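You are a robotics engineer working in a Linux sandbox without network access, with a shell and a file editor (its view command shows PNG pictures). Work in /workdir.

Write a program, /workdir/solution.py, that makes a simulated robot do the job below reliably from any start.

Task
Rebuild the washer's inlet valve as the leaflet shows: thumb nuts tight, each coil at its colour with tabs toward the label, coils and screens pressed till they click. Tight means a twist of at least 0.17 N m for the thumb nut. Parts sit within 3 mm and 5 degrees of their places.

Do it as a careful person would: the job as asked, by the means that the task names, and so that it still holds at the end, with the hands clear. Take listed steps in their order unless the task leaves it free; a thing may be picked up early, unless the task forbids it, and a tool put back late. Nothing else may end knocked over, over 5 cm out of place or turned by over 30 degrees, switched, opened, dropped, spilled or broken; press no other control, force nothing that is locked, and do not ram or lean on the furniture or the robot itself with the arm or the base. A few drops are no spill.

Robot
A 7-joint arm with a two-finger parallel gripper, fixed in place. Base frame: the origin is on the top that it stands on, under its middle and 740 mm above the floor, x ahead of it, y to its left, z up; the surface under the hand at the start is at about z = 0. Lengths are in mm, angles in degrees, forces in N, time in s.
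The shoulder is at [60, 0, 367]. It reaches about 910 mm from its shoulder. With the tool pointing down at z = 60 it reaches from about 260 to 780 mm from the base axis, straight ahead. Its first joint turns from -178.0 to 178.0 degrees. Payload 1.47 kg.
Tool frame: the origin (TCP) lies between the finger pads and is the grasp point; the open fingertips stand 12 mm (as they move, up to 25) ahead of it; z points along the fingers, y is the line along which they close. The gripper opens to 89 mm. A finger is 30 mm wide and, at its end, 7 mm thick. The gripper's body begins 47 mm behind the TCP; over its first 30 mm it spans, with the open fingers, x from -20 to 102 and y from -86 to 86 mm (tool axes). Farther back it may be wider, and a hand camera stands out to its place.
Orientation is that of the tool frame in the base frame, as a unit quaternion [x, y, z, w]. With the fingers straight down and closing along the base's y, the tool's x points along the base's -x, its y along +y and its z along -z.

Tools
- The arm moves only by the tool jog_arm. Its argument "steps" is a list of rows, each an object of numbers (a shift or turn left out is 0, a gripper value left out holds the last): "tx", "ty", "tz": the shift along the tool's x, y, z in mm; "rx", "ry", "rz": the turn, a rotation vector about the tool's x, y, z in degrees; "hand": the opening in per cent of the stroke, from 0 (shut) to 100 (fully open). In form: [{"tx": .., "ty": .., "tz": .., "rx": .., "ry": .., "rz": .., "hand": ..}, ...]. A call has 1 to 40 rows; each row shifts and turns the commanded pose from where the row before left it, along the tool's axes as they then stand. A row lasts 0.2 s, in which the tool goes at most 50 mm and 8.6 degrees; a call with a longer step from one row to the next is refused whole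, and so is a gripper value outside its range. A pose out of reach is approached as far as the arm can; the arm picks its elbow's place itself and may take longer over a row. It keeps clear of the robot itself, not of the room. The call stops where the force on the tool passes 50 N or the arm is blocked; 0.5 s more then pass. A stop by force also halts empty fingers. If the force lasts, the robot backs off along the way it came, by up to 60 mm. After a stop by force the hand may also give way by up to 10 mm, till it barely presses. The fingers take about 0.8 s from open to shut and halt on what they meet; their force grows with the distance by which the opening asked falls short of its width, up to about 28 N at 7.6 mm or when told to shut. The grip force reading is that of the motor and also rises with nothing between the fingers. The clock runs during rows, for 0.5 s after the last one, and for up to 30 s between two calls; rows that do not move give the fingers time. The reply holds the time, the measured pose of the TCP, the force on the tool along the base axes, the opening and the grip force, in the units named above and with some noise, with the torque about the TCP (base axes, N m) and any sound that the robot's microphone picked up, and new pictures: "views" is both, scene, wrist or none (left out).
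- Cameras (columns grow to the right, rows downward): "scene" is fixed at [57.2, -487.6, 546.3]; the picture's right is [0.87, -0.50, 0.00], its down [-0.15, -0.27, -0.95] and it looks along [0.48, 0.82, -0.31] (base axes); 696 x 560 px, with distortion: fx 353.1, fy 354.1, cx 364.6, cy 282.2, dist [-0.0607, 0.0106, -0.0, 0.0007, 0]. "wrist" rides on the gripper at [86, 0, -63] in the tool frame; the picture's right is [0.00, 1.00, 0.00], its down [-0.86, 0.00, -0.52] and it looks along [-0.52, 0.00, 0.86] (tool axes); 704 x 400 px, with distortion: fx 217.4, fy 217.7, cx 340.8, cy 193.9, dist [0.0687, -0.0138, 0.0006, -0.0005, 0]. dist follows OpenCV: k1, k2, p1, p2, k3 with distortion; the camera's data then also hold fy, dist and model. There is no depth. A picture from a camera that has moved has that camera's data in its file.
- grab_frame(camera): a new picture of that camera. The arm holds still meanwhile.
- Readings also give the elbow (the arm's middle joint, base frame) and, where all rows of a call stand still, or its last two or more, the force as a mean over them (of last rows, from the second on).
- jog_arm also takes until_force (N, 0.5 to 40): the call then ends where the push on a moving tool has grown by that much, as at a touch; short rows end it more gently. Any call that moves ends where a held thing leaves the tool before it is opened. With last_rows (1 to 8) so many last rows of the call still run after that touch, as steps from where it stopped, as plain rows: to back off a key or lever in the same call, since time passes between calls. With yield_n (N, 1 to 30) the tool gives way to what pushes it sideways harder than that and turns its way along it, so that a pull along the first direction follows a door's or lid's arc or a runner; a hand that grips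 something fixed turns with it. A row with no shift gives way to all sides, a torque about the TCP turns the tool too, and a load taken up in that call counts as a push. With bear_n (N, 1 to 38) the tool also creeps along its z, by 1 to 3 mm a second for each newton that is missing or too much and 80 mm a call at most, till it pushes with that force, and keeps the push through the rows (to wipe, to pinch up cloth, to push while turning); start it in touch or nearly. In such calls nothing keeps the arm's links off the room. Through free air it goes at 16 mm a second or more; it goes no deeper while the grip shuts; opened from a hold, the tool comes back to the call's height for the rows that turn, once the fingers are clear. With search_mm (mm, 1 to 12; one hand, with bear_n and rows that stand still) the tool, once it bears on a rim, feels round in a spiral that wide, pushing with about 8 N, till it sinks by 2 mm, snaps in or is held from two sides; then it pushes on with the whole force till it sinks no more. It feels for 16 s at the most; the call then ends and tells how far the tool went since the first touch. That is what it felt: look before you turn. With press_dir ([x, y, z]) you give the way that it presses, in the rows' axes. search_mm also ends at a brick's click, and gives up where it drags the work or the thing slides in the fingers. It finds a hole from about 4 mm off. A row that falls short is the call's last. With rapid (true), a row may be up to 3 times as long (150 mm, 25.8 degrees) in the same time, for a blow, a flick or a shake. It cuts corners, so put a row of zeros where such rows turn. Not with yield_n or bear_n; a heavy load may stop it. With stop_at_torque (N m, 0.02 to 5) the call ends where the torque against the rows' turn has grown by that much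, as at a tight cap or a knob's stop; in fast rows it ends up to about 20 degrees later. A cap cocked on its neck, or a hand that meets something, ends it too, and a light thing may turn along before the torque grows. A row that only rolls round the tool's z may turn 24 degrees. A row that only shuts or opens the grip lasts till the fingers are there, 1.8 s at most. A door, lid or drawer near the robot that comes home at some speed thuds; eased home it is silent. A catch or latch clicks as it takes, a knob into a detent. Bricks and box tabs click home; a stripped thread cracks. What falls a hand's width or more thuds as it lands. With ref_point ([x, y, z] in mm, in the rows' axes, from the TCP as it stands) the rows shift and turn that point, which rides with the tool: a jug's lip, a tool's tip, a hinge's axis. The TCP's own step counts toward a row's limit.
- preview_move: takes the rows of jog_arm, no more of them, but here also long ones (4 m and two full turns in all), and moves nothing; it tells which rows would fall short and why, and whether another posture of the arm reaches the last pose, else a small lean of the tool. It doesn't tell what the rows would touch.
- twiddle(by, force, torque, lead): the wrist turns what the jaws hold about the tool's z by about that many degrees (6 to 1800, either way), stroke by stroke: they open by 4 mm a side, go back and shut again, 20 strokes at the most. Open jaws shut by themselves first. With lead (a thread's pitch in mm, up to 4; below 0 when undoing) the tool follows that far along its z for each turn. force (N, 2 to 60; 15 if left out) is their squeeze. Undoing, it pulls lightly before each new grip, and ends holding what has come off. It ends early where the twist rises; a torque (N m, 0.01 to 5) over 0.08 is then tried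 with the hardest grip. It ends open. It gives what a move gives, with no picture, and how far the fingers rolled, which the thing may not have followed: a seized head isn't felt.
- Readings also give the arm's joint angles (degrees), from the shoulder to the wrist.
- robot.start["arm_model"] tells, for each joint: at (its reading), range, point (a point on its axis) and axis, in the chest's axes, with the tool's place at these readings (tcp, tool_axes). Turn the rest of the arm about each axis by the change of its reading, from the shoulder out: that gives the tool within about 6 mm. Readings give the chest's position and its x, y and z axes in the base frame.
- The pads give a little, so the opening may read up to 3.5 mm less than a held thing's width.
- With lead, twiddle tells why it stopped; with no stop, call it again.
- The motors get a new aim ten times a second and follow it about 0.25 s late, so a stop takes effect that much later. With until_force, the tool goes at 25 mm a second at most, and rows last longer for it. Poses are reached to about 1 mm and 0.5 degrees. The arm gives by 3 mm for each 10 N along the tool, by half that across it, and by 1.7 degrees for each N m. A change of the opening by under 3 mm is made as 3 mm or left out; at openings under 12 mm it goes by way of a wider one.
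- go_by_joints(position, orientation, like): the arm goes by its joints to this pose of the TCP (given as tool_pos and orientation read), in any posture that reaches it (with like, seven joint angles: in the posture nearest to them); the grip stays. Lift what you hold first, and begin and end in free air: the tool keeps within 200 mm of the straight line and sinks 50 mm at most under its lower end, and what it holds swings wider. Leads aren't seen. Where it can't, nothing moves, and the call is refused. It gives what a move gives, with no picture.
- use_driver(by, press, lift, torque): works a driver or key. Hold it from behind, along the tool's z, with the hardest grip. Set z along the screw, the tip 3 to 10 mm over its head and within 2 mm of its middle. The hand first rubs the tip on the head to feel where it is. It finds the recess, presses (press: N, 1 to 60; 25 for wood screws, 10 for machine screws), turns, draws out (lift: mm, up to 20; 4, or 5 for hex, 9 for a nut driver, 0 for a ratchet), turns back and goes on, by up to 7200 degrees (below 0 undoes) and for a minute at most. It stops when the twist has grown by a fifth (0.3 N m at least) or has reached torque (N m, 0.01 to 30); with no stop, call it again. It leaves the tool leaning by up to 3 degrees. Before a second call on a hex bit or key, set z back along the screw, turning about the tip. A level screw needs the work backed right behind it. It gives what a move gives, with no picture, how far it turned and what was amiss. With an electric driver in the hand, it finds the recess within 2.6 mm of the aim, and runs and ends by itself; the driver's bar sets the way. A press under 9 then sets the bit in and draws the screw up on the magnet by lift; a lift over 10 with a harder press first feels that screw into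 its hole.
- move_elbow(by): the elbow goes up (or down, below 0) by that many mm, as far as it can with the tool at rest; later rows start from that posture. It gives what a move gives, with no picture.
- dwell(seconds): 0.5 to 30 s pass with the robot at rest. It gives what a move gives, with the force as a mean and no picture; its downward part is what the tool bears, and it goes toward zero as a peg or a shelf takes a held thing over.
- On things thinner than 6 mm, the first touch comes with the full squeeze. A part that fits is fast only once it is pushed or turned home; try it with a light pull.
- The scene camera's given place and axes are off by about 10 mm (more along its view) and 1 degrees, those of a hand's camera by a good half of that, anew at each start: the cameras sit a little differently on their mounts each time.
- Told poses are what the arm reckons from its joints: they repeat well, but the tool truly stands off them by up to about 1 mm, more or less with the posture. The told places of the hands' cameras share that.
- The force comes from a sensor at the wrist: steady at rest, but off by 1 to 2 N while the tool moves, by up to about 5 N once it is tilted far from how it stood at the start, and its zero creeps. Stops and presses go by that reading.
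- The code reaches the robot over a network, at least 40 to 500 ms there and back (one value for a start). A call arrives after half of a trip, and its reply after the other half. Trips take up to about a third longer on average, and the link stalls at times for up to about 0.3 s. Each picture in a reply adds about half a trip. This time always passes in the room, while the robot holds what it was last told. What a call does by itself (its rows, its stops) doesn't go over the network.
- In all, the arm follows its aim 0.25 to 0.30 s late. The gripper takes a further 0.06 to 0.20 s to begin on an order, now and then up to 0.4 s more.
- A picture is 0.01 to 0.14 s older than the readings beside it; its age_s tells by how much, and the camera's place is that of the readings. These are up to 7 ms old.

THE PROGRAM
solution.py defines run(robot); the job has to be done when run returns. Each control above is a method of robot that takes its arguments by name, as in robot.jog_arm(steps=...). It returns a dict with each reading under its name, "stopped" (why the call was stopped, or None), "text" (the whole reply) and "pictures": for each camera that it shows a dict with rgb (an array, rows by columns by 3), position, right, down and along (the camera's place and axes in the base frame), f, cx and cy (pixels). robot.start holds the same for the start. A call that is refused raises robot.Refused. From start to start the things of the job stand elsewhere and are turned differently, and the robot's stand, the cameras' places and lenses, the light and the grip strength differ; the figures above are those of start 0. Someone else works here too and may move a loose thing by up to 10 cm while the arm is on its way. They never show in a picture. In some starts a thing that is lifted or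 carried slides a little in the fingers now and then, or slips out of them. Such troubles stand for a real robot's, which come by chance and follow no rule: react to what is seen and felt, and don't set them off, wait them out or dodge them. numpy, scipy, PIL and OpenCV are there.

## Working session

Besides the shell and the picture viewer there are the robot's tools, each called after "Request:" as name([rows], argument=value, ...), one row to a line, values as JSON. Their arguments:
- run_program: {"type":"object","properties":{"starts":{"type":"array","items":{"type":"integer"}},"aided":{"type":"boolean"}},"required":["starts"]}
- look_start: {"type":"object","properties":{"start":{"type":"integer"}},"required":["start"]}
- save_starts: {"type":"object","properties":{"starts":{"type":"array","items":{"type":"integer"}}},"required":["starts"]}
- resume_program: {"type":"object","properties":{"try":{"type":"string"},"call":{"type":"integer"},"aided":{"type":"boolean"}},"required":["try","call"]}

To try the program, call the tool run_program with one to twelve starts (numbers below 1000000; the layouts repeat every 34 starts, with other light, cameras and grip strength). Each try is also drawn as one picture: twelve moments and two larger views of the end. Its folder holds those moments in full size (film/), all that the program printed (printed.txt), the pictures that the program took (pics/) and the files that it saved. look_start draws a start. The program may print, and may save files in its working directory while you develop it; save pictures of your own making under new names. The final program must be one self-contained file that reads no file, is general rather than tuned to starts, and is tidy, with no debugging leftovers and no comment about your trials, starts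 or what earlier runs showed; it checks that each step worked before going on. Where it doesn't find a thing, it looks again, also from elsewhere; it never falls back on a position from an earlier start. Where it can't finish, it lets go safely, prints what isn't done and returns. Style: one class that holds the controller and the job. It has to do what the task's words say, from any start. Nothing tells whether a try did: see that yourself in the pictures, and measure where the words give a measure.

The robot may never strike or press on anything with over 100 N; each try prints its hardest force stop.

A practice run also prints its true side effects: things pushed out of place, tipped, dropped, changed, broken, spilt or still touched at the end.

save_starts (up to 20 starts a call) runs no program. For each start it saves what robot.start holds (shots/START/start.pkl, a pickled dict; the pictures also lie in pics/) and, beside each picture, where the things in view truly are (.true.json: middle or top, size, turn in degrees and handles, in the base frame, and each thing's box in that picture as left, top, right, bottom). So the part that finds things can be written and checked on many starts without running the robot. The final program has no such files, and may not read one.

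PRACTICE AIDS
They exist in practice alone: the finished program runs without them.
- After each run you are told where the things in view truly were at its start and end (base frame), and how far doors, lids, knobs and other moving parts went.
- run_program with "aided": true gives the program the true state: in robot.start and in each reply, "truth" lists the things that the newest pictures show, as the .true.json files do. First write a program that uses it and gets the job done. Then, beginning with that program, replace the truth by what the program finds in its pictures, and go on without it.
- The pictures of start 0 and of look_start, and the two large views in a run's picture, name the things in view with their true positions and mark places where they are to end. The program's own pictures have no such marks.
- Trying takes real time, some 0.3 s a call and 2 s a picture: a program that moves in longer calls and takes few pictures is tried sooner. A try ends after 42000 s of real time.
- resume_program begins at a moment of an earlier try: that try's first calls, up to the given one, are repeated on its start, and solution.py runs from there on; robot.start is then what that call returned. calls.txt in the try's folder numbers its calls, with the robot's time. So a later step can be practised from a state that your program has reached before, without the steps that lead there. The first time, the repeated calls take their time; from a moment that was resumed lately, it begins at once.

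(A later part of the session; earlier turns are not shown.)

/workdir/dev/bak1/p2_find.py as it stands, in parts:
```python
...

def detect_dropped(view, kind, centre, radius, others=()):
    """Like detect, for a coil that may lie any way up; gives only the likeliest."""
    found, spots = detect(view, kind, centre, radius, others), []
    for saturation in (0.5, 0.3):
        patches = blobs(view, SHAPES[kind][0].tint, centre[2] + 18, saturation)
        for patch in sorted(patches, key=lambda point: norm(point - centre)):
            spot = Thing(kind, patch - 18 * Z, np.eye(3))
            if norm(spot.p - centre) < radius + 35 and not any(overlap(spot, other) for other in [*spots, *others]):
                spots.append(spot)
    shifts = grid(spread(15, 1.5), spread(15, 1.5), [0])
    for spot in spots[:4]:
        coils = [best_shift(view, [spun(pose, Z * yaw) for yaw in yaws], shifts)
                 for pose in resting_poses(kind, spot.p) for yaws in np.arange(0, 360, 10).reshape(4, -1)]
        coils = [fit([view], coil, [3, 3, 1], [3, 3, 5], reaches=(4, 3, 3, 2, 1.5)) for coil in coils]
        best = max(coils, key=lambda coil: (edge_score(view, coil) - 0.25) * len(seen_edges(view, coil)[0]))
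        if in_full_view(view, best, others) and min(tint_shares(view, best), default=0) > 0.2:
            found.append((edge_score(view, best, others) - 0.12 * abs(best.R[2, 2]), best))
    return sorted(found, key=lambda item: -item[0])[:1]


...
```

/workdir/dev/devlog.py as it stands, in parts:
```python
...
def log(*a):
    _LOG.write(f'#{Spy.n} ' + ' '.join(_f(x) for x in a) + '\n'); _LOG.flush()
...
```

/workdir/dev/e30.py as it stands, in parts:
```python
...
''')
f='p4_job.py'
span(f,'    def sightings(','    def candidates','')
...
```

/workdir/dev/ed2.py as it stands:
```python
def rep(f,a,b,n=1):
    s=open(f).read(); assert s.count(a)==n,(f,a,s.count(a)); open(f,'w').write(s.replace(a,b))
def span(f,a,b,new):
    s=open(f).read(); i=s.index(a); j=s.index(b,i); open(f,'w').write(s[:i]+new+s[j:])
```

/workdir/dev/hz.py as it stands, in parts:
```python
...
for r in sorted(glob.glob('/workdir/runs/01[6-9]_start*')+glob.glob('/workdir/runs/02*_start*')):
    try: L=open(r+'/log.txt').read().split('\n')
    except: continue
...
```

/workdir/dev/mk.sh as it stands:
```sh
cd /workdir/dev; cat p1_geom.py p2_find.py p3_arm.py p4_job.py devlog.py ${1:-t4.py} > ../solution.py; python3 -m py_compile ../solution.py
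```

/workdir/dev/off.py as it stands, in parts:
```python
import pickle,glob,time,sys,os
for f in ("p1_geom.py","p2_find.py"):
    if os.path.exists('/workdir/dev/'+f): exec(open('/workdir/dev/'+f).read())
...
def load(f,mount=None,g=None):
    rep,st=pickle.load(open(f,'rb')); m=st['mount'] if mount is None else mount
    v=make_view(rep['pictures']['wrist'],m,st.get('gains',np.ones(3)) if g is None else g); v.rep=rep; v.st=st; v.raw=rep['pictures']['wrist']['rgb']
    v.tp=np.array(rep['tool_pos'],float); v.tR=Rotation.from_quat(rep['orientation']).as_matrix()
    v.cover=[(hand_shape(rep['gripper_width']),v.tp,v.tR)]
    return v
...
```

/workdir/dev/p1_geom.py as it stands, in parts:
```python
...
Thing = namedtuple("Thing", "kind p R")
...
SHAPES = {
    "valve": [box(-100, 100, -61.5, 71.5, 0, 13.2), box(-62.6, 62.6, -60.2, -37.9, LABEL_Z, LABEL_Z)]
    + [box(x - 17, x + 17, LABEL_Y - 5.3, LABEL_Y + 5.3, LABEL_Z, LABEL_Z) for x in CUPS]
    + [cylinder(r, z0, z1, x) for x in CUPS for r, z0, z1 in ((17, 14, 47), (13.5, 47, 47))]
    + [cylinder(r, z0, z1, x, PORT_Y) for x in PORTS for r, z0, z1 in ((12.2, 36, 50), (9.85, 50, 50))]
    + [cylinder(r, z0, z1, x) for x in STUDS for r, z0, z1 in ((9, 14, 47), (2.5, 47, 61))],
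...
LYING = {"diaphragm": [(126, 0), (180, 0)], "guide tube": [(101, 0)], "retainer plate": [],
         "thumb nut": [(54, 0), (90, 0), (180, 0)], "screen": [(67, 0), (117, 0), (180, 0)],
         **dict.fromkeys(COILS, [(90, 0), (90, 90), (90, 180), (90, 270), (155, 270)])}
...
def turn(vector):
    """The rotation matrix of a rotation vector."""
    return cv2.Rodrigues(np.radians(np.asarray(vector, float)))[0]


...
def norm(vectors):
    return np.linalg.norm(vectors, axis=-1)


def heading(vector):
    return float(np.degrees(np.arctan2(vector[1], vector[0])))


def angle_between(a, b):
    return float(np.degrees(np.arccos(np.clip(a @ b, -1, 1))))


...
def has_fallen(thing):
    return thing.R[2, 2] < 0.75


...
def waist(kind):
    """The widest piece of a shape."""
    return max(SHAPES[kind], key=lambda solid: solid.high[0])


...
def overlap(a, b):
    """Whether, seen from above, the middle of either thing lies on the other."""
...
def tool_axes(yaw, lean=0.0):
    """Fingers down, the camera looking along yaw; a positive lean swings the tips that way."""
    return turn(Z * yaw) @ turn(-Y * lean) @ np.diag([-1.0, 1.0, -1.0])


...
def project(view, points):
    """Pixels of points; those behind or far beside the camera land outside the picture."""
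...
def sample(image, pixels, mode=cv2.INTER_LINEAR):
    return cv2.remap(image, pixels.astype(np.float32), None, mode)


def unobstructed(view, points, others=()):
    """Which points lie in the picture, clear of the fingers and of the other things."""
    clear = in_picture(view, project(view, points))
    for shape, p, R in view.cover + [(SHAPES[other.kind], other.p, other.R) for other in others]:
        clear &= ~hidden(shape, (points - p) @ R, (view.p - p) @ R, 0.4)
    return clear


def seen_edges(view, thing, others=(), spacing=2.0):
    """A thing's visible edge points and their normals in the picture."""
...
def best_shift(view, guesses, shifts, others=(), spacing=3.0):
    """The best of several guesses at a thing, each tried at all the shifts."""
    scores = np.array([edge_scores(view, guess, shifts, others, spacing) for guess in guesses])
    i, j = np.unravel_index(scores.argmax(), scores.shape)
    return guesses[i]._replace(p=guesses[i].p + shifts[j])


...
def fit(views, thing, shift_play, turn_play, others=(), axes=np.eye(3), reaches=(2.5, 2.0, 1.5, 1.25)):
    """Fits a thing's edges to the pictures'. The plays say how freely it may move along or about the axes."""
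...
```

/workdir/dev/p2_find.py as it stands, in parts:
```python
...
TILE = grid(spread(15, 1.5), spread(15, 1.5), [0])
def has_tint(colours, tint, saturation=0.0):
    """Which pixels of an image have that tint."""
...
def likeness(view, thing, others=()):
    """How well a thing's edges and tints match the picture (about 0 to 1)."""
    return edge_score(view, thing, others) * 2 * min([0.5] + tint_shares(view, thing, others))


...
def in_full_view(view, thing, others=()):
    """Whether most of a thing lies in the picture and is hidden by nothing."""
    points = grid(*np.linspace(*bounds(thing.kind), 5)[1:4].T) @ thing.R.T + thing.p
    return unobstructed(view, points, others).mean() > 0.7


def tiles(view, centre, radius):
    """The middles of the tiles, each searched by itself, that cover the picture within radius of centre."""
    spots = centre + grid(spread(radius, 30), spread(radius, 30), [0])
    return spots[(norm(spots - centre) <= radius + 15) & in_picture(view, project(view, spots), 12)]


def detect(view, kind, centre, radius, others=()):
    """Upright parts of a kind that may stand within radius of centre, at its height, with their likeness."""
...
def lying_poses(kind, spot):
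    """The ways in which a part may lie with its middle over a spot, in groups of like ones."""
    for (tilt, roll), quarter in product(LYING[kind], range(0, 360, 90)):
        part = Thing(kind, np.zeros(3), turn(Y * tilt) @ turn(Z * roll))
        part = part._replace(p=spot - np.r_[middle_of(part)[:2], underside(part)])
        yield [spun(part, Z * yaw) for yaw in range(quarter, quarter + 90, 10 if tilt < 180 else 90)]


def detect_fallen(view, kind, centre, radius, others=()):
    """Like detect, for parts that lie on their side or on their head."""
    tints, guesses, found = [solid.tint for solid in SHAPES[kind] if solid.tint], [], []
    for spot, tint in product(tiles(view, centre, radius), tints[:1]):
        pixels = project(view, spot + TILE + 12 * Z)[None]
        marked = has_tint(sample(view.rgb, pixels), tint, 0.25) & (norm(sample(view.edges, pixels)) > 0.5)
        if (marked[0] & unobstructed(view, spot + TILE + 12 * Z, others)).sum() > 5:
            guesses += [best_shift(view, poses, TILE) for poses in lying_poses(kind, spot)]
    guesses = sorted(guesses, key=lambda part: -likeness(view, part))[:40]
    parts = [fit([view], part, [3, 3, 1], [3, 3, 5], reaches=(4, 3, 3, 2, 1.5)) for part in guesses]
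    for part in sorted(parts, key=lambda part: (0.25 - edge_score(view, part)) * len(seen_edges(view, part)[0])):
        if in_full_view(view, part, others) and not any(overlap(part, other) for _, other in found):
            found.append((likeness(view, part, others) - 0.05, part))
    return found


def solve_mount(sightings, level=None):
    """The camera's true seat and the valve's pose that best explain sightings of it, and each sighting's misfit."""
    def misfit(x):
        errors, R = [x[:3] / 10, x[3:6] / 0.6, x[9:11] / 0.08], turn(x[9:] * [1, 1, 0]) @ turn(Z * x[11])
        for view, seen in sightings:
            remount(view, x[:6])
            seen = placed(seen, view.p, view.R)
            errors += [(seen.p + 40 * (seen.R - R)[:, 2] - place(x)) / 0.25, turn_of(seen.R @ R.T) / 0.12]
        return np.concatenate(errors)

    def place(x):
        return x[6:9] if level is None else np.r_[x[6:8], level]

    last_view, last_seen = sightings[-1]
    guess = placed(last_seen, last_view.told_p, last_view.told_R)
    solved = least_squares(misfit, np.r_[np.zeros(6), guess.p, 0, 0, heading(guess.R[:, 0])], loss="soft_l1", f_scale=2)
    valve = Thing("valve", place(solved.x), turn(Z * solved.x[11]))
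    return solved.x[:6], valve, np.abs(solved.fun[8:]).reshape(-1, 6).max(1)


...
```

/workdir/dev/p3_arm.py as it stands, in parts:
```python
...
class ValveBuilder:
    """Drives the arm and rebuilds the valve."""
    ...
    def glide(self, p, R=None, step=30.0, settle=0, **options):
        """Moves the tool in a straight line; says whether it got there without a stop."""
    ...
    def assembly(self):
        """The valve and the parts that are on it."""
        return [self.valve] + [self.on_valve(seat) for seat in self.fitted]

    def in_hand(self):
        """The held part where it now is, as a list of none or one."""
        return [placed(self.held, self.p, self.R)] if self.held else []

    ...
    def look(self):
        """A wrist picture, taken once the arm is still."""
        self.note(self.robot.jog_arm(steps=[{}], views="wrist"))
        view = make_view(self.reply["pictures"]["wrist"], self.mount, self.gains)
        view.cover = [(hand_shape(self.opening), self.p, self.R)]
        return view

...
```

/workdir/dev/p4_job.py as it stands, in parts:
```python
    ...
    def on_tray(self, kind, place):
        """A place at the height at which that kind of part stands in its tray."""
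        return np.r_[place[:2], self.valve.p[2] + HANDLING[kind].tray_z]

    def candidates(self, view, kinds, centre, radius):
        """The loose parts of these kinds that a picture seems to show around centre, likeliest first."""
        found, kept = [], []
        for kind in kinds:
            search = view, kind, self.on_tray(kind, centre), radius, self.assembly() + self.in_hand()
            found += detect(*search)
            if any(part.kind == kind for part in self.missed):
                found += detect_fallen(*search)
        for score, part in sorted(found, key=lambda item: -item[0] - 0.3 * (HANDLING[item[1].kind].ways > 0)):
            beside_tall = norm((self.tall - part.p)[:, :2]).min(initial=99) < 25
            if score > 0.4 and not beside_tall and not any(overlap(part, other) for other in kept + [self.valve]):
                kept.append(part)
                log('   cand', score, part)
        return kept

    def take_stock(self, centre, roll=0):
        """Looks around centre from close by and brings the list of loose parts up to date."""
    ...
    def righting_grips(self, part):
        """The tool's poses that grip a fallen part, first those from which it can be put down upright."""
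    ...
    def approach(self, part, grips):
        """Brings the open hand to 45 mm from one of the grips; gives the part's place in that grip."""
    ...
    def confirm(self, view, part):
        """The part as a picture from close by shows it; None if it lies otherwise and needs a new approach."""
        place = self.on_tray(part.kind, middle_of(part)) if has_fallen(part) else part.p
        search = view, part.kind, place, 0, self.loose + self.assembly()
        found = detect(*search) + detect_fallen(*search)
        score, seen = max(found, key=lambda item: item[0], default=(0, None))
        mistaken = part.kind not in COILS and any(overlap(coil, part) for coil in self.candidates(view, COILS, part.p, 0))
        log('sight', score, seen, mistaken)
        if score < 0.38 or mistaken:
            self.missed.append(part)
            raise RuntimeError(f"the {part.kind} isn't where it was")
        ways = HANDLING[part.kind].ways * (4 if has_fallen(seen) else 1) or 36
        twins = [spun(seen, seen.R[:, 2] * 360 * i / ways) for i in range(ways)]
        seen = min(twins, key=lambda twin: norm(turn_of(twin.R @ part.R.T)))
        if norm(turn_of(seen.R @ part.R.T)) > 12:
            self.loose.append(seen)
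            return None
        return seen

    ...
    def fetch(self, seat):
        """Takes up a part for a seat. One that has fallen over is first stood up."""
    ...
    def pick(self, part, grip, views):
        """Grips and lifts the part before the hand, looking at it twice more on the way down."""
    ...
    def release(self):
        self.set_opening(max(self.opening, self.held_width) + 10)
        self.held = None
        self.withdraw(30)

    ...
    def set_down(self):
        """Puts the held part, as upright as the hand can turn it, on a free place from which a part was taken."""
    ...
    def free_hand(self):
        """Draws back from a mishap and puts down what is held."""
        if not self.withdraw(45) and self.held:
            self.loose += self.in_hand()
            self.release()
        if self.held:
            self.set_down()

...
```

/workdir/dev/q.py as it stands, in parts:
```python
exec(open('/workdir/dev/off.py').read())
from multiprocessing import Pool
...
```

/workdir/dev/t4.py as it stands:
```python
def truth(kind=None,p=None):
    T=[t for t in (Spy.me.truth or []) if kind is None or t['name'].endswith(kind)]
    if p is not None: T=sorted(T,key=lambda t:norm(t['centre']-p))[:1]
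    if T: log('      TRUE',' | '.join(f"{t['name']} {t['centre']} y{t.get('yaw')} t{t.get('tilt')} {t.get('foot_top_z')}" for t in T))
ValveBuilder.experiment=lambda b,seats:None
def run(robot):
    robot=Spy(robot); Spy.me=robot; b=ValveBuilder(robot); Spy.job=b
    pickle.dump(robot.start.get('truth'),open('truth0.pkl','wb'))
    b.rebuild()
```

```bash
cd /workdir/dev && cat > e31.py <<'E'
from ed2 import *
f='p2_find.py'
span(f,'def detect_fallen','def solve_mount','''def evidence(view, thing, others=()):
    """How much of a picture a thing explains, by which one pose of it is weighed against another."""
    return (likeness(view, thing, others) - 0.25) * len(seen_edges(view, thing, others)[0])


def detect_dropped(view, kind, centre, radius, others=()):
    """Like detect, for parts that may also lie on their side or on their head."""
    tints, guesses, found = [solid.tint for solid in SHAPES[kind] if solid.tint], [], []
    for spot, tint in product(tiles(view, centre, radius), tints[:1]):
        pixels = project(view, spot + TILE + 12 * Z)[None]
        marked = has_tint(sample(view.rgb, pixels), tint, 0.25) & (norm(sample(view.edges, pixels)) > 0.5)
        if (marked[0] & unobstructed(view, spot + TILE + 12 * Z, others)).sum() > 5:
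            guesses += [best_shift(view, poses, TILE) for poses in lying_poses(kind, spot)]
    parts = [fit([view], part, [3, 3, 1], [3, 3, 5], reaches=(4, 3, 3, 2, 1.5))
             for part in sorted(guesses, key=lambda guess: -evidence(view, guess))[:40]]
    parts += [part for _, part in detect(view, kind, centre, radius, others)]
    for part in sorted(parts, key=lambda each: -evidence(view, each, others) * (0.9 if has_fallen(each) else 1)):
        if in_full_view(view, part, others) and not any(overlap(part, other) for _, other in found):
            found.append((likeness(view, part, others), part))
    return found


''')
f='p4_job.py'
rep(f,'''            search = view, kind, self.on_tray(kind, centre), radius, self.assembly() + self.in_hand()
            found += detect(*search)
            if any(part.kind == kind for part in self.missed):
                found += detect_fallen(*search)
''','''            search = detect_dropped if LYING[kind] and any(part.kind == kind for part in self.missed) else detect
            found += search(view, kind, self.on_tray(kind, centre), radius, self.assembly() + self.in_hand())
''')
rep(f,'''        search = view, part.kind, place, 0, self.loose + self.assembly()
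        found = detect(*search) + detect_fallen(*search)
''','''        found = (detect_dropped if LYING[part.kind] else detect)(view, part.kind, place, 0, self.loose + self.assembly())
''')
E
python3 e31.py; cat > cf.py <<'E'
exec(open('/workdir/dev/off.py').read())
import re
src=open('/workdir/dev/p2_find.py').read(); i=src.index('def detect_dropped'); j=src.index('    for part in sorted(parts, key=lambda each')
exec(src[i:j].replace('detect_dropped','allparts')+'    return parts\n')
for r in sys.argv[1:]:
  out=[]
  for l in open(r+'/log.txt'):
    m=re.match(r'#(\d+) sight [\d.]+ <([a-z ]+) \[([^\]]*)\]',l)
    if not m or 'plate' in m[2]: continue
    v=load(f'{r}/v{int(m[1]):04d}.pkl'); k=m[2]; p=np.array(m[3].split(),float)
    T=sorted([t for t in v.rep['truth'] if t['name'].endswith(k)],key=lambda t:norm(t['centre']-p))
    if not T or norm((T[0]['centre']-p)[:2])>25: continue
    valve=Thing(*v.st['valve']); others=[Thing(*t) for t in v.st['loose']]+[valve]
    c=np.r_[T[0]['centre'][:2],valve.p[2]+5]+[3,-2,0]; t0=time.time()
    P=[(evidence(v,x,others),likeness(v,x,others),x) for x in allparts(v,k,c,0,others) if in_full_view(v,x,others)]
    a=max([x for x in P if not has_fallen(x[2])],key=lambda x:x[0],default=(0,0,None)); f=max([x for x in P if has_fallen(x[2])],key=lambda x:x[0],default=(0,0,None))
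    out.append(f"{k[:2]}{m[1]}:{a[0]:.0f}/{f[0]:.0f}"+(f"({f[1]:.2f} t{angle_between(f[2].R[:,2],Z):.0f} T{T[0]['tilt']})" if f[2] and (T[0]['tilt']>5 or f[0]>a[0]) else ''))
  print(r[-12:],' '.join(out),flush=True)
E
(python3 cf.py ../runs/020_start11[2345689] > /tmp/o1 &  python3 cf.py ../runs/019_start1* ../runs/018_start1{02,23} > /tmp/o2; wait); cat /tmp/o1 /tmp/o2
```

```text
020_start112 di65:64/39 di93:62/39 di121:59/38 gu148:74/23 gu167:73/23 gu192:75/17 gu218:74/27 th275:46/28 th314:43/30 sc348:60/52 sc385:57/48 re423:89/59 ye467:107/53 bl502:93/49
020_start113 di67:63/40 di95:61/39 di123:60/37 gu156:68/12 gu186:75/15 gu245:76/14 th298:42/31 th333:46/28 sc367:62/55 sc411:62/55 re463:67/55 ye498:96/51 bl533:78/46
020_start114 di65:61/38 di93:55/37 di121:55/39 gu148:69/31 gu173:66/25 gu202:64/35 th258:36/26 th303:35/24 sc337:57/52 sc380:57/53 re430:63/45 ye464:86/56 bl503:73/46
020_start115 di65:61/39 di93:56/36 di121:56/37 di148:61/39 gu175:73/31 gu200:73/23 gu226:71/26 th287:36/25 th326:37/24 sc360:56/52 sc405:49/43 re456:72/45 ye494:94/56 bl543:70/44
020_start116 di65:62/38 di93:59/38 di121:57/34 gu158:76/26 gu183:74/31 gu216:75/28 th272:40/26 th311:41/28 sc345:55/48 sc383:51/42 re427:86/47 ye468:96/50 bl503:82/47
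020_start118 di65:62/37 di93:60/37 di121:59/37 gu148:75/25 gu173:74/22 gu199:66/18 th255:38/29 th275:34/19 th312:16/24(0.53 t91 T90) th359:0/0
020_start119 di65:48/32 di93:51/34 di121:48/34 gu148:65/20 gu173:63/19 gu198:56/-10 th259:36/27 th294:37/25 sc328:30/21 sc367:40/44(0.66 t177 T0) re405:75/53 ye439:79/40 bl477:78/51
019_start111 re67:73/55 re88:24/37(0.42 t89 T9) re95:43/46(0.63 t156 T9) ye117:89/47 ye138:75/28 ye148:16/67(0.67 t85 T0) bl161:68/43 bl192:0/29(0.42 t155 T65) bl219:0/28(0.41 t154 T65) ye233:69/32 ye253:0/40(0.52 t89 T90) ye276:78/45 ye282:92/42 ye289:83/54 bl310:-3/57(0.67 t90 T91) bl316:-31/67(0.60 t92 T91) bl371:0/-10(0.19 t158 T26)
019_start121 re67:73/50 re88:81/47 ye105:96/57 ye128:84/42 ye148:83/39 bl170:75/44 bl191:76/44
019_start122 re65:74/49 re86:83/55 ye108:78/39 ye131:62/48(0.54 t92 T8) ye154:-14/55(0.73 t91 T7) ye164:65/19(0.38 t91 T7) bl186:71/48 bl207:72/40
019_start124 re65:87/51 re86:87/64 ye108:79/49
018_start102 re89:80/52 ye108:94/52 bl127:87/49 di149:62/38 di177:61/37 di209:60/37 gu236:74/21 gu262:69/17 gu291:73/25 th348:38/25 th383:41/27 th397:45/26 th411:42/23 th425:41/24 th445:6/30(0.56 t90 T90) th456:9/26(0.51 t90 T90) th475:7/24(0.51 t89 T90) th486:7/27(0.52 t92 T90)
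018_start123 re85:84/50 ye102:95/55 bl124:90/47 di136:64/39 di168:62/39 di202:58/37 gu229:77/21 gu255:72/16 gu281:73/8 th344:40/30 th379:43/29 th399:14/29(0.58 t90 T90) th419:30/49(0.76 t180 T180) sc453:64/56 sc490:63/53 re527:84/49 ye572:0/99(0.77 t90 T90) ye578:0/82(0.63 t90 T90) ye596:0/64(0.65 t90 T90) ye602:-39/78(0.68 t91 T90) ye609:4/93(0.68 t89 T90) ye616:0/78(0.68 t91 T90) ye651:94/57 ye680:92/47 bl716:88/53
```

```bash
cd /workdir/dev && cat > e32.py <<'E'
from ed2 import *
rep('p2_find.py','(0.9 if has_fallen(each) else 1)','(0.8 if has_fallen(each) else 1)')
E
python3 e32.py; cat t4.py > t8.py; cat >> t8.py <<'E'
def rev(part):
    w=waist(part.kind); c=part.p+part.R@(w.low+w.high)/2; S=turn(part.R[:,0]*180)
    return Thing(part.kind,c+S@(part.p-c),S@part.R)
def experiment(b,seats):
    rng=np.random.default_rng(int(b.valve.p[0]))
    for seat in (seats[9],seats[7],seats[3],seats[0]):
        log('EXP =====',seat.kind)
        try:
            b.fetch(seat)
            R=tool_axes(heading(b.aim_R[:,1])-90,-56)
            b.glide(b.aim_p+Z*rng.uniform(15,40),R)
            b.missed+=b.in_hand(); b.release(); b.glide(b.aim_p+40*Z); b.look(); log('DROPPED'); truth(seat.kind,b.p)
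            b.take_stock(b.missed[-1].p)
            F=[p for p in b.loose if p.kind==seat.kind and has_fallen(p)]
            if F and seat.kind!='guide tube' and rng.random()<0.7:
                known=F[0]; b.loose=[o for o in b.loose if o is not known]
                grip=b.approach(known,b.righting_grips(rev(known))); view=b.look(); part=b.confirm(view,known)
                b.pick(part,grip,[view]); b.held=rev(b.held); b.set_down(); b.take_stock(b.missed[-1].p); log('FLIPPED'); truth(seat.kind,b.missed[-1].p)
        except Exception: log('EXP',traceback.format_exc())
        for k in range(3):
            try:
                if k: b.free_hand(); b.take_stock(b.p)
                b.fetch(seat); b.look(); log('GOT',b.in_hand()[0]); truth(seat.kind); b.set_down(); break
            except RuntimeError as e: log('TROUBLE',e)
    raise LookupError('test')
ValveBuilder.experiment=experiment
_find=ValveBuilder.find
def find(b,kind):
    if b.missed and b.missed[-1].kind==kind and getattr(b,'nm',0)!=len(b.missed) and not any(p.kind==kind and norm((p.p-b.missed[-1].p)[:2])<30 for p in b.loose): b.take_stock(b.missed[-1].p)
    b.nm=len(b.missed)
    p=_find(b,kind)
    return next((q for q in b.loose if q.kind==kind and has_fallen(q)),p)
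ValveBuilder.find=find
E
sh mk.sh t8.py; du -sh ../runs; df -h /workdir | tail -1
```

```text
6.0G	../runs
/dev/vda        252G  7.5G   74G  10% /
```

Request:
run_program(starts=[125,126,127,128,129,130], aided=true)

```text
start 125: the program ran to its end; ended at 644 s after 502 calls; force stops 0; side effects: none; picture: runs/021_start125/film.png
truly, at the start (base frame, mm): inlet valve body middle [379.0, -406.0, 29.0], turned 23.0 degrees; diaphragm middle [371.0, -686.0, 10.0], turned 93.0 degrees; guide tube middle [316.0, -689.0, 23.0], turned 93.0 degrees; diaphragm middle [368.0, -631.0, 10.0], turned 93.0 degrees; guide tube middle [313.0, -634.0, 23.0], turned 93.0 degrees; diaphragm middle [365.0, -576.0, 10.0], turned 93.0 degrees; guide tube middle [310.0, -579.0, 23.0], turned 93.0 degrees; retainer plate middle [225.0, -140.0, 15.0], turned 87.0 degrees; thumb nut middle [278.0, -178.0, 12.0], turned 87.0 degrees; thumb nut middle [282.0, -108.0, 12.0], turned 87.0 degrees; red coil middle [339.0, -81.0, 21.0], turned 87.0 degrees; yellow coil middle [331.0, -211.0, 21.0], turned 87.0 degrees; blue coil middle [335.0, -146.0, 21.0], turned 87.0 degrees; inlet screen middle [260.0, -667.0, 15.0], turned 93.0 degrees; inlet screen middle [257.0, -607.0, 15.0], turned 93.0 degrees; coil tray middle [280.0, -143.0, 5.0], turned 87.0 degrees
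truly, at the end (base frame, mm): inlet valve body middle [379.0, -406.0, 29.0], turned 23.0 degrees; diaphragm middle [371.0, -686.0, 10.0], turned 93.0 degrees; guide tube middle [316.0, -689.0, 23.0], turned 93.0 degrees; diaphragm middle [368.0, -631.0, 10.0], turned 93.0 degrees; guide tube middle [313.0, -634.0, 23.0], turned 93.0 degrees; diaphragm middle [365.0, -576.0, 10.0], turned 93.0 degrees; guide tube middle [310.0, -579.0, 23.0], turned 93.0 degrees; retainer plate middle [225.0, -140.0, 15.0], turned 87.0 degrees; thumb nut middle [290.0, -185.0, 13.0], turned 81.0 degrees; thumb nut middle [282.0, -108.0, 12.0], turned 87.0 degrees; red coil middle [339.0, -81.0, 21.0], turned 87.0 degrees; yellow coil middle [331.0, -211.0, 21.0], turned 87.0 degrees; blue coil middle [335.0, -146.0, 21.0], turned 87.0 degrees; inlet screen middle [257.0, -607.0, 15.0], turned 105.0 degrees; inlet screen middle [263.0, -632.0, 16.0], turned 79.0 degrees; coil tray middle [280.0, -143.0, 5.0], turned 87.0 degrees
Not done, as no thumb nut is to be found. Still to be fitted: diaphragm, diaphragm, diaphragm, guide tube, guide tube, guide tube, retainer plate, thumb nut, thumb nut, screen, screen, red coil, yellow coil, blue coil.

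start 126: the program ran to its end; ended at 444 s after 423 calls; force stops 0; side effects: none; picture: runs/021_start126/film.png
truly, at the start (base frame, mm): inlet valve body middle [472.0, 218.0, 28.0], turned 95.0 degrees; diaphragm middle [191.0, 211.0, 9.0], turned -3.0 degrees; guide tube middle [194.0, 266.0, 22.0], turned -3.0 degrees; diaphragm middle [246.0, 208.0, 9.0], turned -3.0 degrees; guide tube middle [249.0, 263.0, 22.0], turned -3.0 degrees; diaphragm middle [301.0, 205.0, 9.0], turned -3.0 degrees; guide tube middle [304.0, 260.0, 22.0], turned -3.0 degrees; retainer plate middle [730.0, 288.0, 14.0], turned 1.0 degrees; thumb nut middle [697.0, 232.0, 11.0], turned 1.0 degrees; thumb nut middle [767.0, 234.0, 11.0], turned 1.0 degrees; red coil middle [798.0, 179.0, 20.0], turned 1.0 degrees; yellow coil middle [668.0, 176.0, 20.0], turned 1.0 degrees; blue coil middle [733.0, 178.0, 20.0], turned 1.0 degrees; inlet screen middle [222.0, 320.0, 14.0], turned -3.0 degrees; inlet screen middle [282.0, 316.0, 14.0], turned -3.0 degrees; coil tray middle [732.0, 233.0, 4.0], turned 1.0 degrees
truly, at the end (base frame, mm): inlet valve body middle [472.0, 218.0, 28.0], turned 95.0 degrees; diaphragm middle [191.0, 211.0, 9.0], turned -3.0 degrees; guide tube middle [194.0, 266.0, 22.0], turned -3.0 degrees; diaphragm middle [246.0, 208.0, 9.0], turned -3.0 degrees; guide tube middle [249.0, 263.0, 22.0], turned -3.0 degrees; diaphragm middle [301.0, 205.0, 9.0], turned -3.0 degrees; guide tube middle [304.0, 260.0, 22.0], turned -3.0 degrees; retainer plate middle [730.0, 288.0, 14.0], turned 1.0 degrees; thumb nut middle [697.0, 232.0, 11.0], turned 1.0 degrees; thumb nut middle [767.0, 234.0, 11.0], turned 1.0 degrees; red coil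 middle [798.0, 179.0, 20.0], turned 1.0 degrees; yellow coil middle [668.0, 176.0, 20.0], turned 1.0 degrees; blue coil middle [733.0, 178.0, 20.0], turned 1.0 degrees; inlet screen middle [222.0, 320.0, 14.0], turned -3.0 degrees; inlet screen middle [300.0, 340.0, 14.0], turned 5.0 degrees; diaphragm tray middle [249.0, 263.0, 2.0], turned -3.0 degrees
Not done, as no screen is to be found. Still to be fitted: diaphragm, diaphragm, diaphragm, guide tube, guide tube, guide tube, retainer plate, thumb nut, thumb nut, screen, screen, red coil, yellow coil, blue coil.

start 127: the program ran to its end; ended at 570 s after 475 calls; force stops 0; side effects: none; picture: runs/021_start127/film.png
truly, at the start (base frame, mm): inlet valve body middle [517.0, 92.0, 23.0], turned -8.0 degrees; diaphragm middle [231.0, 131.0, 4.0], turned -11.0 degrees; guide tube middle [242.0, 185.0, 18.0], turned -11.0 degrees; diaphragm middle [285.0, 121.0, 4.0], turned -11.0 degrees; guide tube middle [296.0, 175.0, 18.0], turned -11.0 degrees; diaphragm middle [339.0, 110.0, 4.0], turned -11.0 degrees; guide tube middle [349.0, 164.0, 18.0], turned -11.0 degrees; retainer plate middle [784.0, 141.0, 10.0], turned -11.0 degrees; thumb nut middle [739.0, 93.0, 6.0], turned -11.0 degrees; thumb nut middle [808.0, 80.0, 6.0], turned -11.0 degrees; red coil middle [826.0, 20.0, 16.0], turned -11.0 degrees; yellow coil middle [699.0, 45.0, 16.0], turned -11.0 degrees; blue coil middle [763.0, 33.0, 16.0], turned -11.0 degrees; inlet screen middle [277.0, 234.0, 9.0], turned -11.0 degrees; inlet screen middle [336.0, 223.0, 9.0], turned -11.0 degrees
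truly, at the end (base frame, mm): inlet valve body middle [517.0, 92.0, 23.0], turned -8.0 degrees; diaphragm middle [231.0, 131.0, 4.0], turned -11.0 degrees; guide tube middle [242.0, 185.0, 18.0], turned -11.0 degrees; diaphragm middle [285.0, 121.0, 4.0], turned -11.0 degrees; guide tube middle [296.0, 175.0, 18.0], turned -11.0 degrees; diaphragm middle [339.0, 110.0, 4.0], turned -11.0 degrees; guide tube middle [349.0, 164.0, 18.0], turned -11.0 degrees; retainer plate middle [784.0, 141.0, 10.0], turned -11.0 degrees; thumb nut middle [739.0, 93.0, 6.0], turned -11.0 degrees; thumb nut middle [808.0, 80.0, 6.0], turned -11.0 degrees; red coil middle [826.0, 20.0, 16.0], turned -11.0 degrees; yellow coil middle [699.0, 45.0, 16.0], turned -11.0 degrees; blue coil middle [763.0, 33.0, 16.0], turned -11.0 degrees; inlet screen middle [277.0, 234.0, 9.0], turned -11.0 degrees; inlet screen middle [363.0, 233.0, 9.0], turned -18.0 degrees; diaphragm tray middle [296.0, 175.0, -3.0], turned -11.0 degrees
Not done, as no screen is to be found. Still to be fitted: diaphragm, diaphragm, diaphragm, guide tube, guide tube, guide tube, retainer plate, thumb nut, thumb nut, screen, screen, red coil, yellow coil, blue coil.

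start 128: the program ran to its end; ended at 339 s after 147 calls; force stops 0; side effects: none; picture: runs/021_start128/film.png
truly, at the start (base frame, mm): inlet valve body middle [548.0, -55.0, 22.0], turned -133.0 degrees; diaphragm middle [764.0, -247.0, 3.0], turned 136.0 degrees; guide tube middle [726.0, -287.0, 17.0], turned 136.0 degrees; diaphragm middle [724.0, -209.0, 3.0], turned 136.0 degrees; guide tube middle [686.0, -248.0, 17.0], turned 136.0 degrees; diaphragm middle [685.0, -171.0, 3.0], turned 136.0 degrees; guide tube middle [647.0, -210.0, 17.0], turned 136.0 degrees; retainer plate middle [294.0, 55.0, 9.0], turned 127.0 degrees; thumb nut middle [359.0, 61.0, 5.0], turned 127.0 degrees; thumb nut middle [317.0, 117.0, 5.0], turned 127.0 degrees; red coil middle [343.0, 174.0, 15.0], turned 127.0 degrees; yellow coil middle [421.0, 70.0, 15.0], turned 127.0 degrees; blue coil middle [382.0, 122.0, 15.0], turned 127.0 degrees; inlet screen middle [669.0, -309.0, 8.0], turned 136.0 degrees; inlet screen middle [626.0, -267.0, 8.0], turned 136.0 degrees; small red t-shirt middle [251.0, -160.0, 22.0], its own corners (two of the hem, then the upper outer ends) [[238.0, -191.0, 0.0], [260.0, -177.0, -7.0], [354.0, -178.0, -7.0], [161.0, -110.0, -7.0]], the middle of its top edge [270.0, -117.0, -7.0], 22% lying open
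truly, at the end (base frame, mm): inlet valve body middle [548.0, -55.0, 22.0], turned -133.0 degrees; diaphragm middle [765.0, -247.0, 3.0], turned 136.0 degrees; guide tube middle [726.0, -287.0, 17.0], turned 136.0 degrees; diaphragm middle [725.0, -209.0, 3.0], turned 136.0 degrees; guide tube middle [687.0, -249.0, 17.0], turned 136.0 degrees; diaphragm middle [686.0, -171.0, 3.0], turned 136.0 degrees; guide tube middle [647.0, -210.0, 17.0], turned 136.0 degrees; retainer plate middle [294.0, 55.0, 9.0], turned 127.0 degrees; thumb nut middle [353.0, 42.0, 5.0], turned 170.0 degrees; thumb nut middle [317.0, 117.0, 5.0], turned 127.0 degrees; red coil middle [343.0, 174.0, 15.0], turned 127.0 degrees; yellow coil middle [421.0, 70.0, 15.0], turned 127.0 degrees; blue coil middle [382.0, 122.0, 15.0], turned 127.0 degrees; inlet screen middle [626.0, -269.0, 10.0], turned 132.0 degrees; inlet screen middle [649.0, -270.0, 9.0], turned -169.0 degrees; coil tray middle [338.0, 89.0, -2.0], turned 127.0 degrees
Not done, as no thumb nut is to be found. Still to be fitted: diaphragm, diaphragm, diaphragm, guide tube, guide tube, guide tube, retainer plate, thumb nut, thumb nut, screen, screen, red coil, yellow coil, blue coil.

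start 129: the program ran to its end; ended at 661 s after 497 calls; force stops 0; side effects: none; picture: runs/021_start129/film.png
truly, at the start (base frame, mm): inlet valve body middle [354.0, 329.0, 25.0], turned -84.0 degrees; diaphragm middle [111.0, 265.0, 6.0], turned 15.0 degrees; guide tube middle [97.0, 318.0, 19.0], turned 15.0 degrees; diaphragm middle [165.0, 279.0, 6.0], turned 15.0 degrees; guide tube middle [151.0, 332.0, 19.0], turned 15.0 degrees; diaphragm middle [218.0, 293.0, 6.0], turned 15.0 degrees; guide tube middle [204.0, 346.0, 19.0], turned 15.0 degrees; retainer plate middle [605.0, 509.0, 11.0], turned 15.0 degrees; thumb nut middle [586.0, 447.0, 8.0], turned 15.0 degrees; thumb nut middle [653.0, 465.0, 8.0], turned 15.0 degrees; red coil middle [696.0, 419.0, 17.0], turned 15.0 degrees; yellow coil middle [571.0, 386.0, 17.0], turned 15.0 degrees; blue coil middle [634.0, 403.0, 17.0], turned 15.0 degrees; inlet screen middle [107.0, 378.0, 11.0], turned 15.0 degrees; inlet screen middle [166.0, 393.0, 11.0], turned 15.0 degrees; inlet valve leaflet middle [50.0, 587.0, 127.0], turned 18.0 degrees
truly, at the end (base frame, mm): inlet valve body middle [354.0, 329.0, 25.0], turned -84.0 degrees; diaphragm middle [111.0, 265.0, 6.0], turned 15.0 degrees; guide tube middle [97.0, 319.0, 19.0], turned 15.0 degrees; diaphragm middle [165.0, 279.0, 6.0], turned 15.0 degrees; guide tube middle [130.0, 344.0, 8.0], turned -83.0 degrees; diaphragm middle [218.0, 294.0, 6.0], turned 15.0 degrees; guide tube middle [204.0, 347.0, 19.0], turned 15.0 degrees; retainer plate middle [605.0, 509.0, 11.0], turned 15.0 degrees; thumb nut middle [586.0, 447.0, 8.0], turned 15.0 degrees; thumb nut middle [663.0, 469.0, 9.0], turned 43.0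 degrees; red coil middle [696.0, 419.0, 17.0], turned 15.0 degrees; yellow coil middle [571.0, 386.0, 17.0], turned 15.0 degrees; blue coil middle [634.0, 403.0, 17.0], turned 15.0 degrees; inlet screen middle [107.0, 378.0, 11.0], turned 15.0 degrees; inlet screen middle [172.0, 423.0, 11.0], turned 15.0 degrees; diaphragm tray middle [150.0, 333.0, -1.0], turned 15.0 degrees
Not done, as no guide tube is to be found. Still to be fitted: diaphragm, diaphragm, diaphragm, guide tube, guide tube, guide tube, retainer plate, thumb nut, thumb nut, screen, screen, red coil, yellow coil, blue coil.

start 130: the program ran to its end; ended at 849 s after 456 calls; force stops 0; side effects: none; picture: runs/021_start130/film.png
truly, at the start (base frame, mm): inlet valve body middle [399.0, -379.0, 26.0], turned 104.0 degrees; diaphragm middle [461.0, -668.0, 7.0], turned 99.0 degrees; guide tube middle [407.0, -676.0, 21.0], turned 99.0 degrees; diaphragm middle [453.0, -614.0, 7.0], turned 99.0 degrees; guide tube middle [399.0, -622.0, 21.0], turned 99.0 degrees; diaphragm middle [445.0, -559.0, 7.0], turned 99.0 degrees; guide tube middle [390.0, -568.0, 21.0], turned 99.0 degrees; retainer plate middle [261.0, -137.0, 13.0], turned 93.0 degrees; thumb nut middle [318.0, -169.0, 9.0], turned 93.0 degrees; thumb nut middle [314.0, -99.0, 9.0], turned 93.0 degrees; red coil middle [367.0, -66.0, 19.0], turned 93.0 degrees; yellow coil middle [375.0, -195.0, 19.0], turned 93.0 degrees; blue coil middle [371.0, -130.0, 19.0], turned 93.0 degrees; inlet screen middle [349.0, -660.0, 12.0], turned 99.0 degrees; inlet screen middle [340.0, -601.0, 12.0], turned 99.0 degrees; coil tray middle [316.0, -134.0, 2.0], turned 93.0 degrees
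truly, at the end (base frame, mm): inlet valve body middle [399.0, -379.0, 26.0], turned 104.0 degrees; diaphragm middle [462.0, -669.0, 7.0], turned 99.0 degrees; guide tube middle [407.0, -677.0, 21.0], turned 99.0 degrees; diaphragm middle [454.0, -614.0, 7.0], turned 99.0 degrees; guide tube middle [399.0, -623.0, 21.0], turned 99.0 degrees; diaphragm middle [391.0, -568.0, 7.0], turned 124.0 degrees; guide tube middle [143.0, -194.0, 7.0], turned 66.0 degrees; retainer plate middle [261.0, -137.0, 13.0], turned 93.0 degrees; thumb nut middle [311.0, -164.0, 9.0], turned 21.0 degrees; thumb nut middle [314.0, -99.0, 9.0], turned 93.0 degrees; red coil middle [367.0, -66.0, 19.0], turned 93.0 degrees; yellow coil middle [375.0, -195.0, 19.0], turned 93.0 degrees; blue coil middle [371.0, -130.0, 19.0], turned 93.0 degrees; inlet screen middle [325.0, -579.0, 12.0], turned -15.0 degrees; inlet screen middle [349.0, -617.0, 14.0], turned 88.0 degrees; diaphragm tray middle [399.0, -623.0, 0.0], turned 99.0 degrees
Not done, as test. Still to be fitted: diaphragm, diaphragm, diaphragm, guide tube, guide tube, guide tube, retainer plate, thumb nut, thumb nut, screen, screen, red coil, yellow coil, blue coil.
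```

```bash
cd /workdir/dev && for s in 125 126 127 128 129 130; do echo "== $s $(grep ' level ' ../runs/021_start$s/log.txt | cut -c1-40) $(grep ' felt ' ../runs/021_start$s/log.txt | cut -d']' -f2) true $(python3 -c "
import pickle
for t in pickle.load(open('../runs/021_start$s/truth0.pkl','rb')):
    if 'body' in t['name']: print(t.get('foot_top_z')[0])")"; grep -A1 "DROPPED\|FLIPPED\|GOT\|TROUBLE\| sight \|EXP\|Error" ../runs/021_start$s/log.txt | grep "DROPPED\|FLIPPED\|GOT\|TROUBLE\| sight \|EXP ==\|Error\|TRUE" | grep -v "raise" | sed 's/  */ /g; s/ yaw[-0-9.]*//; s/thumb //; s/inlet //; s/False//' | cut -c1-70 | tr '\n' ';' | cut -c1-1900; echo; done
```

```text
== 125 #57 level True 0.10 (0.30, 0.20, 0.60)  [380.66 -410.06 -1.56 true -2.0
#62 EXP ===== screen;#74 sight 0.58 <screen [256.36 -607.06 3.44] t0> ;#88 DROPPED;#88 TRUE screen [260.0, -621.0, 16.0] y75.0 t63 [-3.0, 35.0];#98 sight 0.57 <screen [259.47 -667.09 3.44] t0> ;#108 GOT <screen [259.95 -667.59 23.44] t0>;#108 TRUE screen [260.0, -668.0, 35.0] y93.0 t0 [23.0, 46.0] | inlet s;#115 EXP ===== nut;#126 sight 0.78 <nut [277.54 -177.15 3.44] t0> ;#138 DROPPED;#138 TRUE nut [290.0, -185.0, 13.0] y81.0 t58 [-5.0, 31.0];#196 TROUBLE the hand can't get at the nut; b.fetch(seat); b.look(); log('GOT',b.in_hand()[0]); truth(seat.kind);;LookupError: no nut is to be found;

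== 126 #57 level True -0.37 (0.00, -0.30, 0.20)  [476.63 218.62 -2.86 true -3.0
#62 EXP ===== screen;#72 sight 0.76 <screen [281.82 316.14 2.14] t0> ;#86 DROPPED;#86 TRUE screen [222.0, 320.0, 14.0] y-3.0 t0 [2.0, 25.0];#146 TROUBLE the hand can't get at the screen; b.fetch(seat); b.look(); log('GOT',b.in_hand()[0]); truth(seat.kind);;LookupError: no screen is to be found;

== 127 #57 level True 0.79 (-0.20, 0.00, 0.80)  [516.10 87.25 -6.86 true -7.0
#70 EXP ===== screen;#80 sight 0.81 <screen [335.94 222.71 -1.86] t0> ;#94 DROPPED;#94 TRUE screen [363.0, 233.0, 9.0] y-18.0 t0 [-2.0, 21.0]; b.fetch(seat); b.look(); log('GOT',b.in_hand()[0]); truth(seat.kind);;LookupError: no screen is to be found;

== 128 #57 level True 0.40 (0.10, -0.10, 0.50)  [544.17 -51.68 -8.26 true -8.0
#62 EXP ===== screen;#74 sight 0.57 <screen [625.86 -267.50 -3.26] t0> ;#88 DROPPED;#88 TRUE screen [642.0, -271.0, 9.0] y-177.0 t63 [-11.0, 30.0];#98 sight 0.60 <screen [668.85 -309.24 -3.26] t0> ;#108 GOT <screen [668.05 -309.57 16.34] t0>;#108 TRUE screen [669.0, -310.0, 28.0] y137.0 t0 [16.0, 39.0] | inlet ;#115 EXP ===== nut;#126 sight 0.82 <nut [359.05 60.76 -3.26] t0> ;#138 DROPPED;#138 TRUE nut [353.0, 42.0, 5.0] y170.0 t180 [-3.0, 14.0];#138 TROUBLE the hand can't get at the nut; b.fetch(seat); b.look(); log('GOT',b.in_hand()[0]); truth(seat.kind);;LookupError: no nut is to be found;

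== 129 #57 level True 0.61 (-0.50, 0.30, 0.40)  [349.05 328.30 -5.66 true -6.0
#62 EXP ===== screen;#72 sight 0.78 <screen [165.71 393.22 -0.66] t0> ;#86 DROPPED;#86 TRUE screen [107.0, 378.0, 11.0] y15.0 t0 [-1.0, 22.0];#94 sight 0.79 <screen [171.82 422.63 -0.66] t0> ;#104 GOT <screen [172.17 423.12 19.14] t0>;#104 TRUE screen [107.0, 378.0, 11.0] y15.0 t0 [-1.0, 22.0] | inlet sc;#111 EXP ===== nut;#122 sight 0.83 <nut [653.41 465.17 -0.66] t0> ;#134 DROPPED;#134 TRUE nut [586.0, 447.0, 8.0] y15.0 t0 [-1.0, 16.0];#137 TROUBLE the hand can't get at the nut;#140 TROUBLE the hand can't get at the nut;#143 TROUBLE the hand can't get at the nut;#143 EXP ===== guide tube;#148 sight 0.71 <guide tube [150.71 332.58 -0.66] t0> ;#160 DROPPED;#160 TRUE guide tube [130.0, 344.0, 8.0] y-83.0 t100 [-11.0, 27.0]; b.fetch(seat); b.look(); log('GOT',b.in_hand()[0]); truth(seat.kind);;LookupError: no guide tube is to be found;

== 130 #57 level True 0.50 (0.00, -0.40, 0.50)  [404.33 -378.08 -4.36 true -4.0
#62 EXP ===== screen;#72 sight 0.61 <screen [339.52 -600.70 0.64] t0> ;#86 DROPPED;#86 TRUE screen [346.0, -614.0, 14.0] y90.0 t63 [-5.0, 32.0];#96 sight 0.62 <screen [348.60 -660.21 0.64] t0> ;#106 GOT <screen [348.27 -658.54 19.88] t0>;#106 TRUE screen [349.0, -659.0, 31.0] y99.0 t0 [20.0, 43.0] | inlet s;#113 EXP ===== nut;#124 sight 0.80 <nut [317.95 -168.51 0.64] t0> ;#136 DROPPED;#136 TRUE nut [311.0, -164.0, 9.0] y21.0 t180 [1.0, 18.0];#232 sight 0.63 <nut [494.65 -680.12 10.96] t82> ;#239 sight 0.41 <nut [466.24 -458.51 5.79] t57> ;#239 TROUBLE the hand can't get at the nut;#243 TROUBLE the hand can't get at the nut;#246 TROUBLE the hand can't get at the nut;#246 EXP ===== guide tube;#251 sight 0.72 <guide tube [390.31 -567.61 0.64] t0> ;#263 DROPPED;#263 TRUE guide tube [386.0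, -566.0, 9.0] y2.0 t100 [-10.0, 28.0];#272 sight 0.54 <guide tube [395.74 -582.87 13.14] t101> ;#280 TROUBLE there is no place to put the guide tube down;#300 TROUBLE the hand can't get at the guide tube;#327 TROUBLE the hand can't get at the guide tube;#327 EXP ===== diaphragm;RuntimeError: the hand can't get at the diaphragm;#334 TROUBLE the hand can't get at the diaphragm;#367 TROUBLE the hand can't get at the diaphragm;#437 sight 0.86 <diaphragm [444.93 -559.22 0.64] t0> ;#447 GOT <diaphragm [444.88 -559.23 21.26] t0>;#447 TRUE diaphragm [461.0, -668.0, 7.0] y99.0 t0 [1.0, 14.0] | diaphr;LookupError: test;
```

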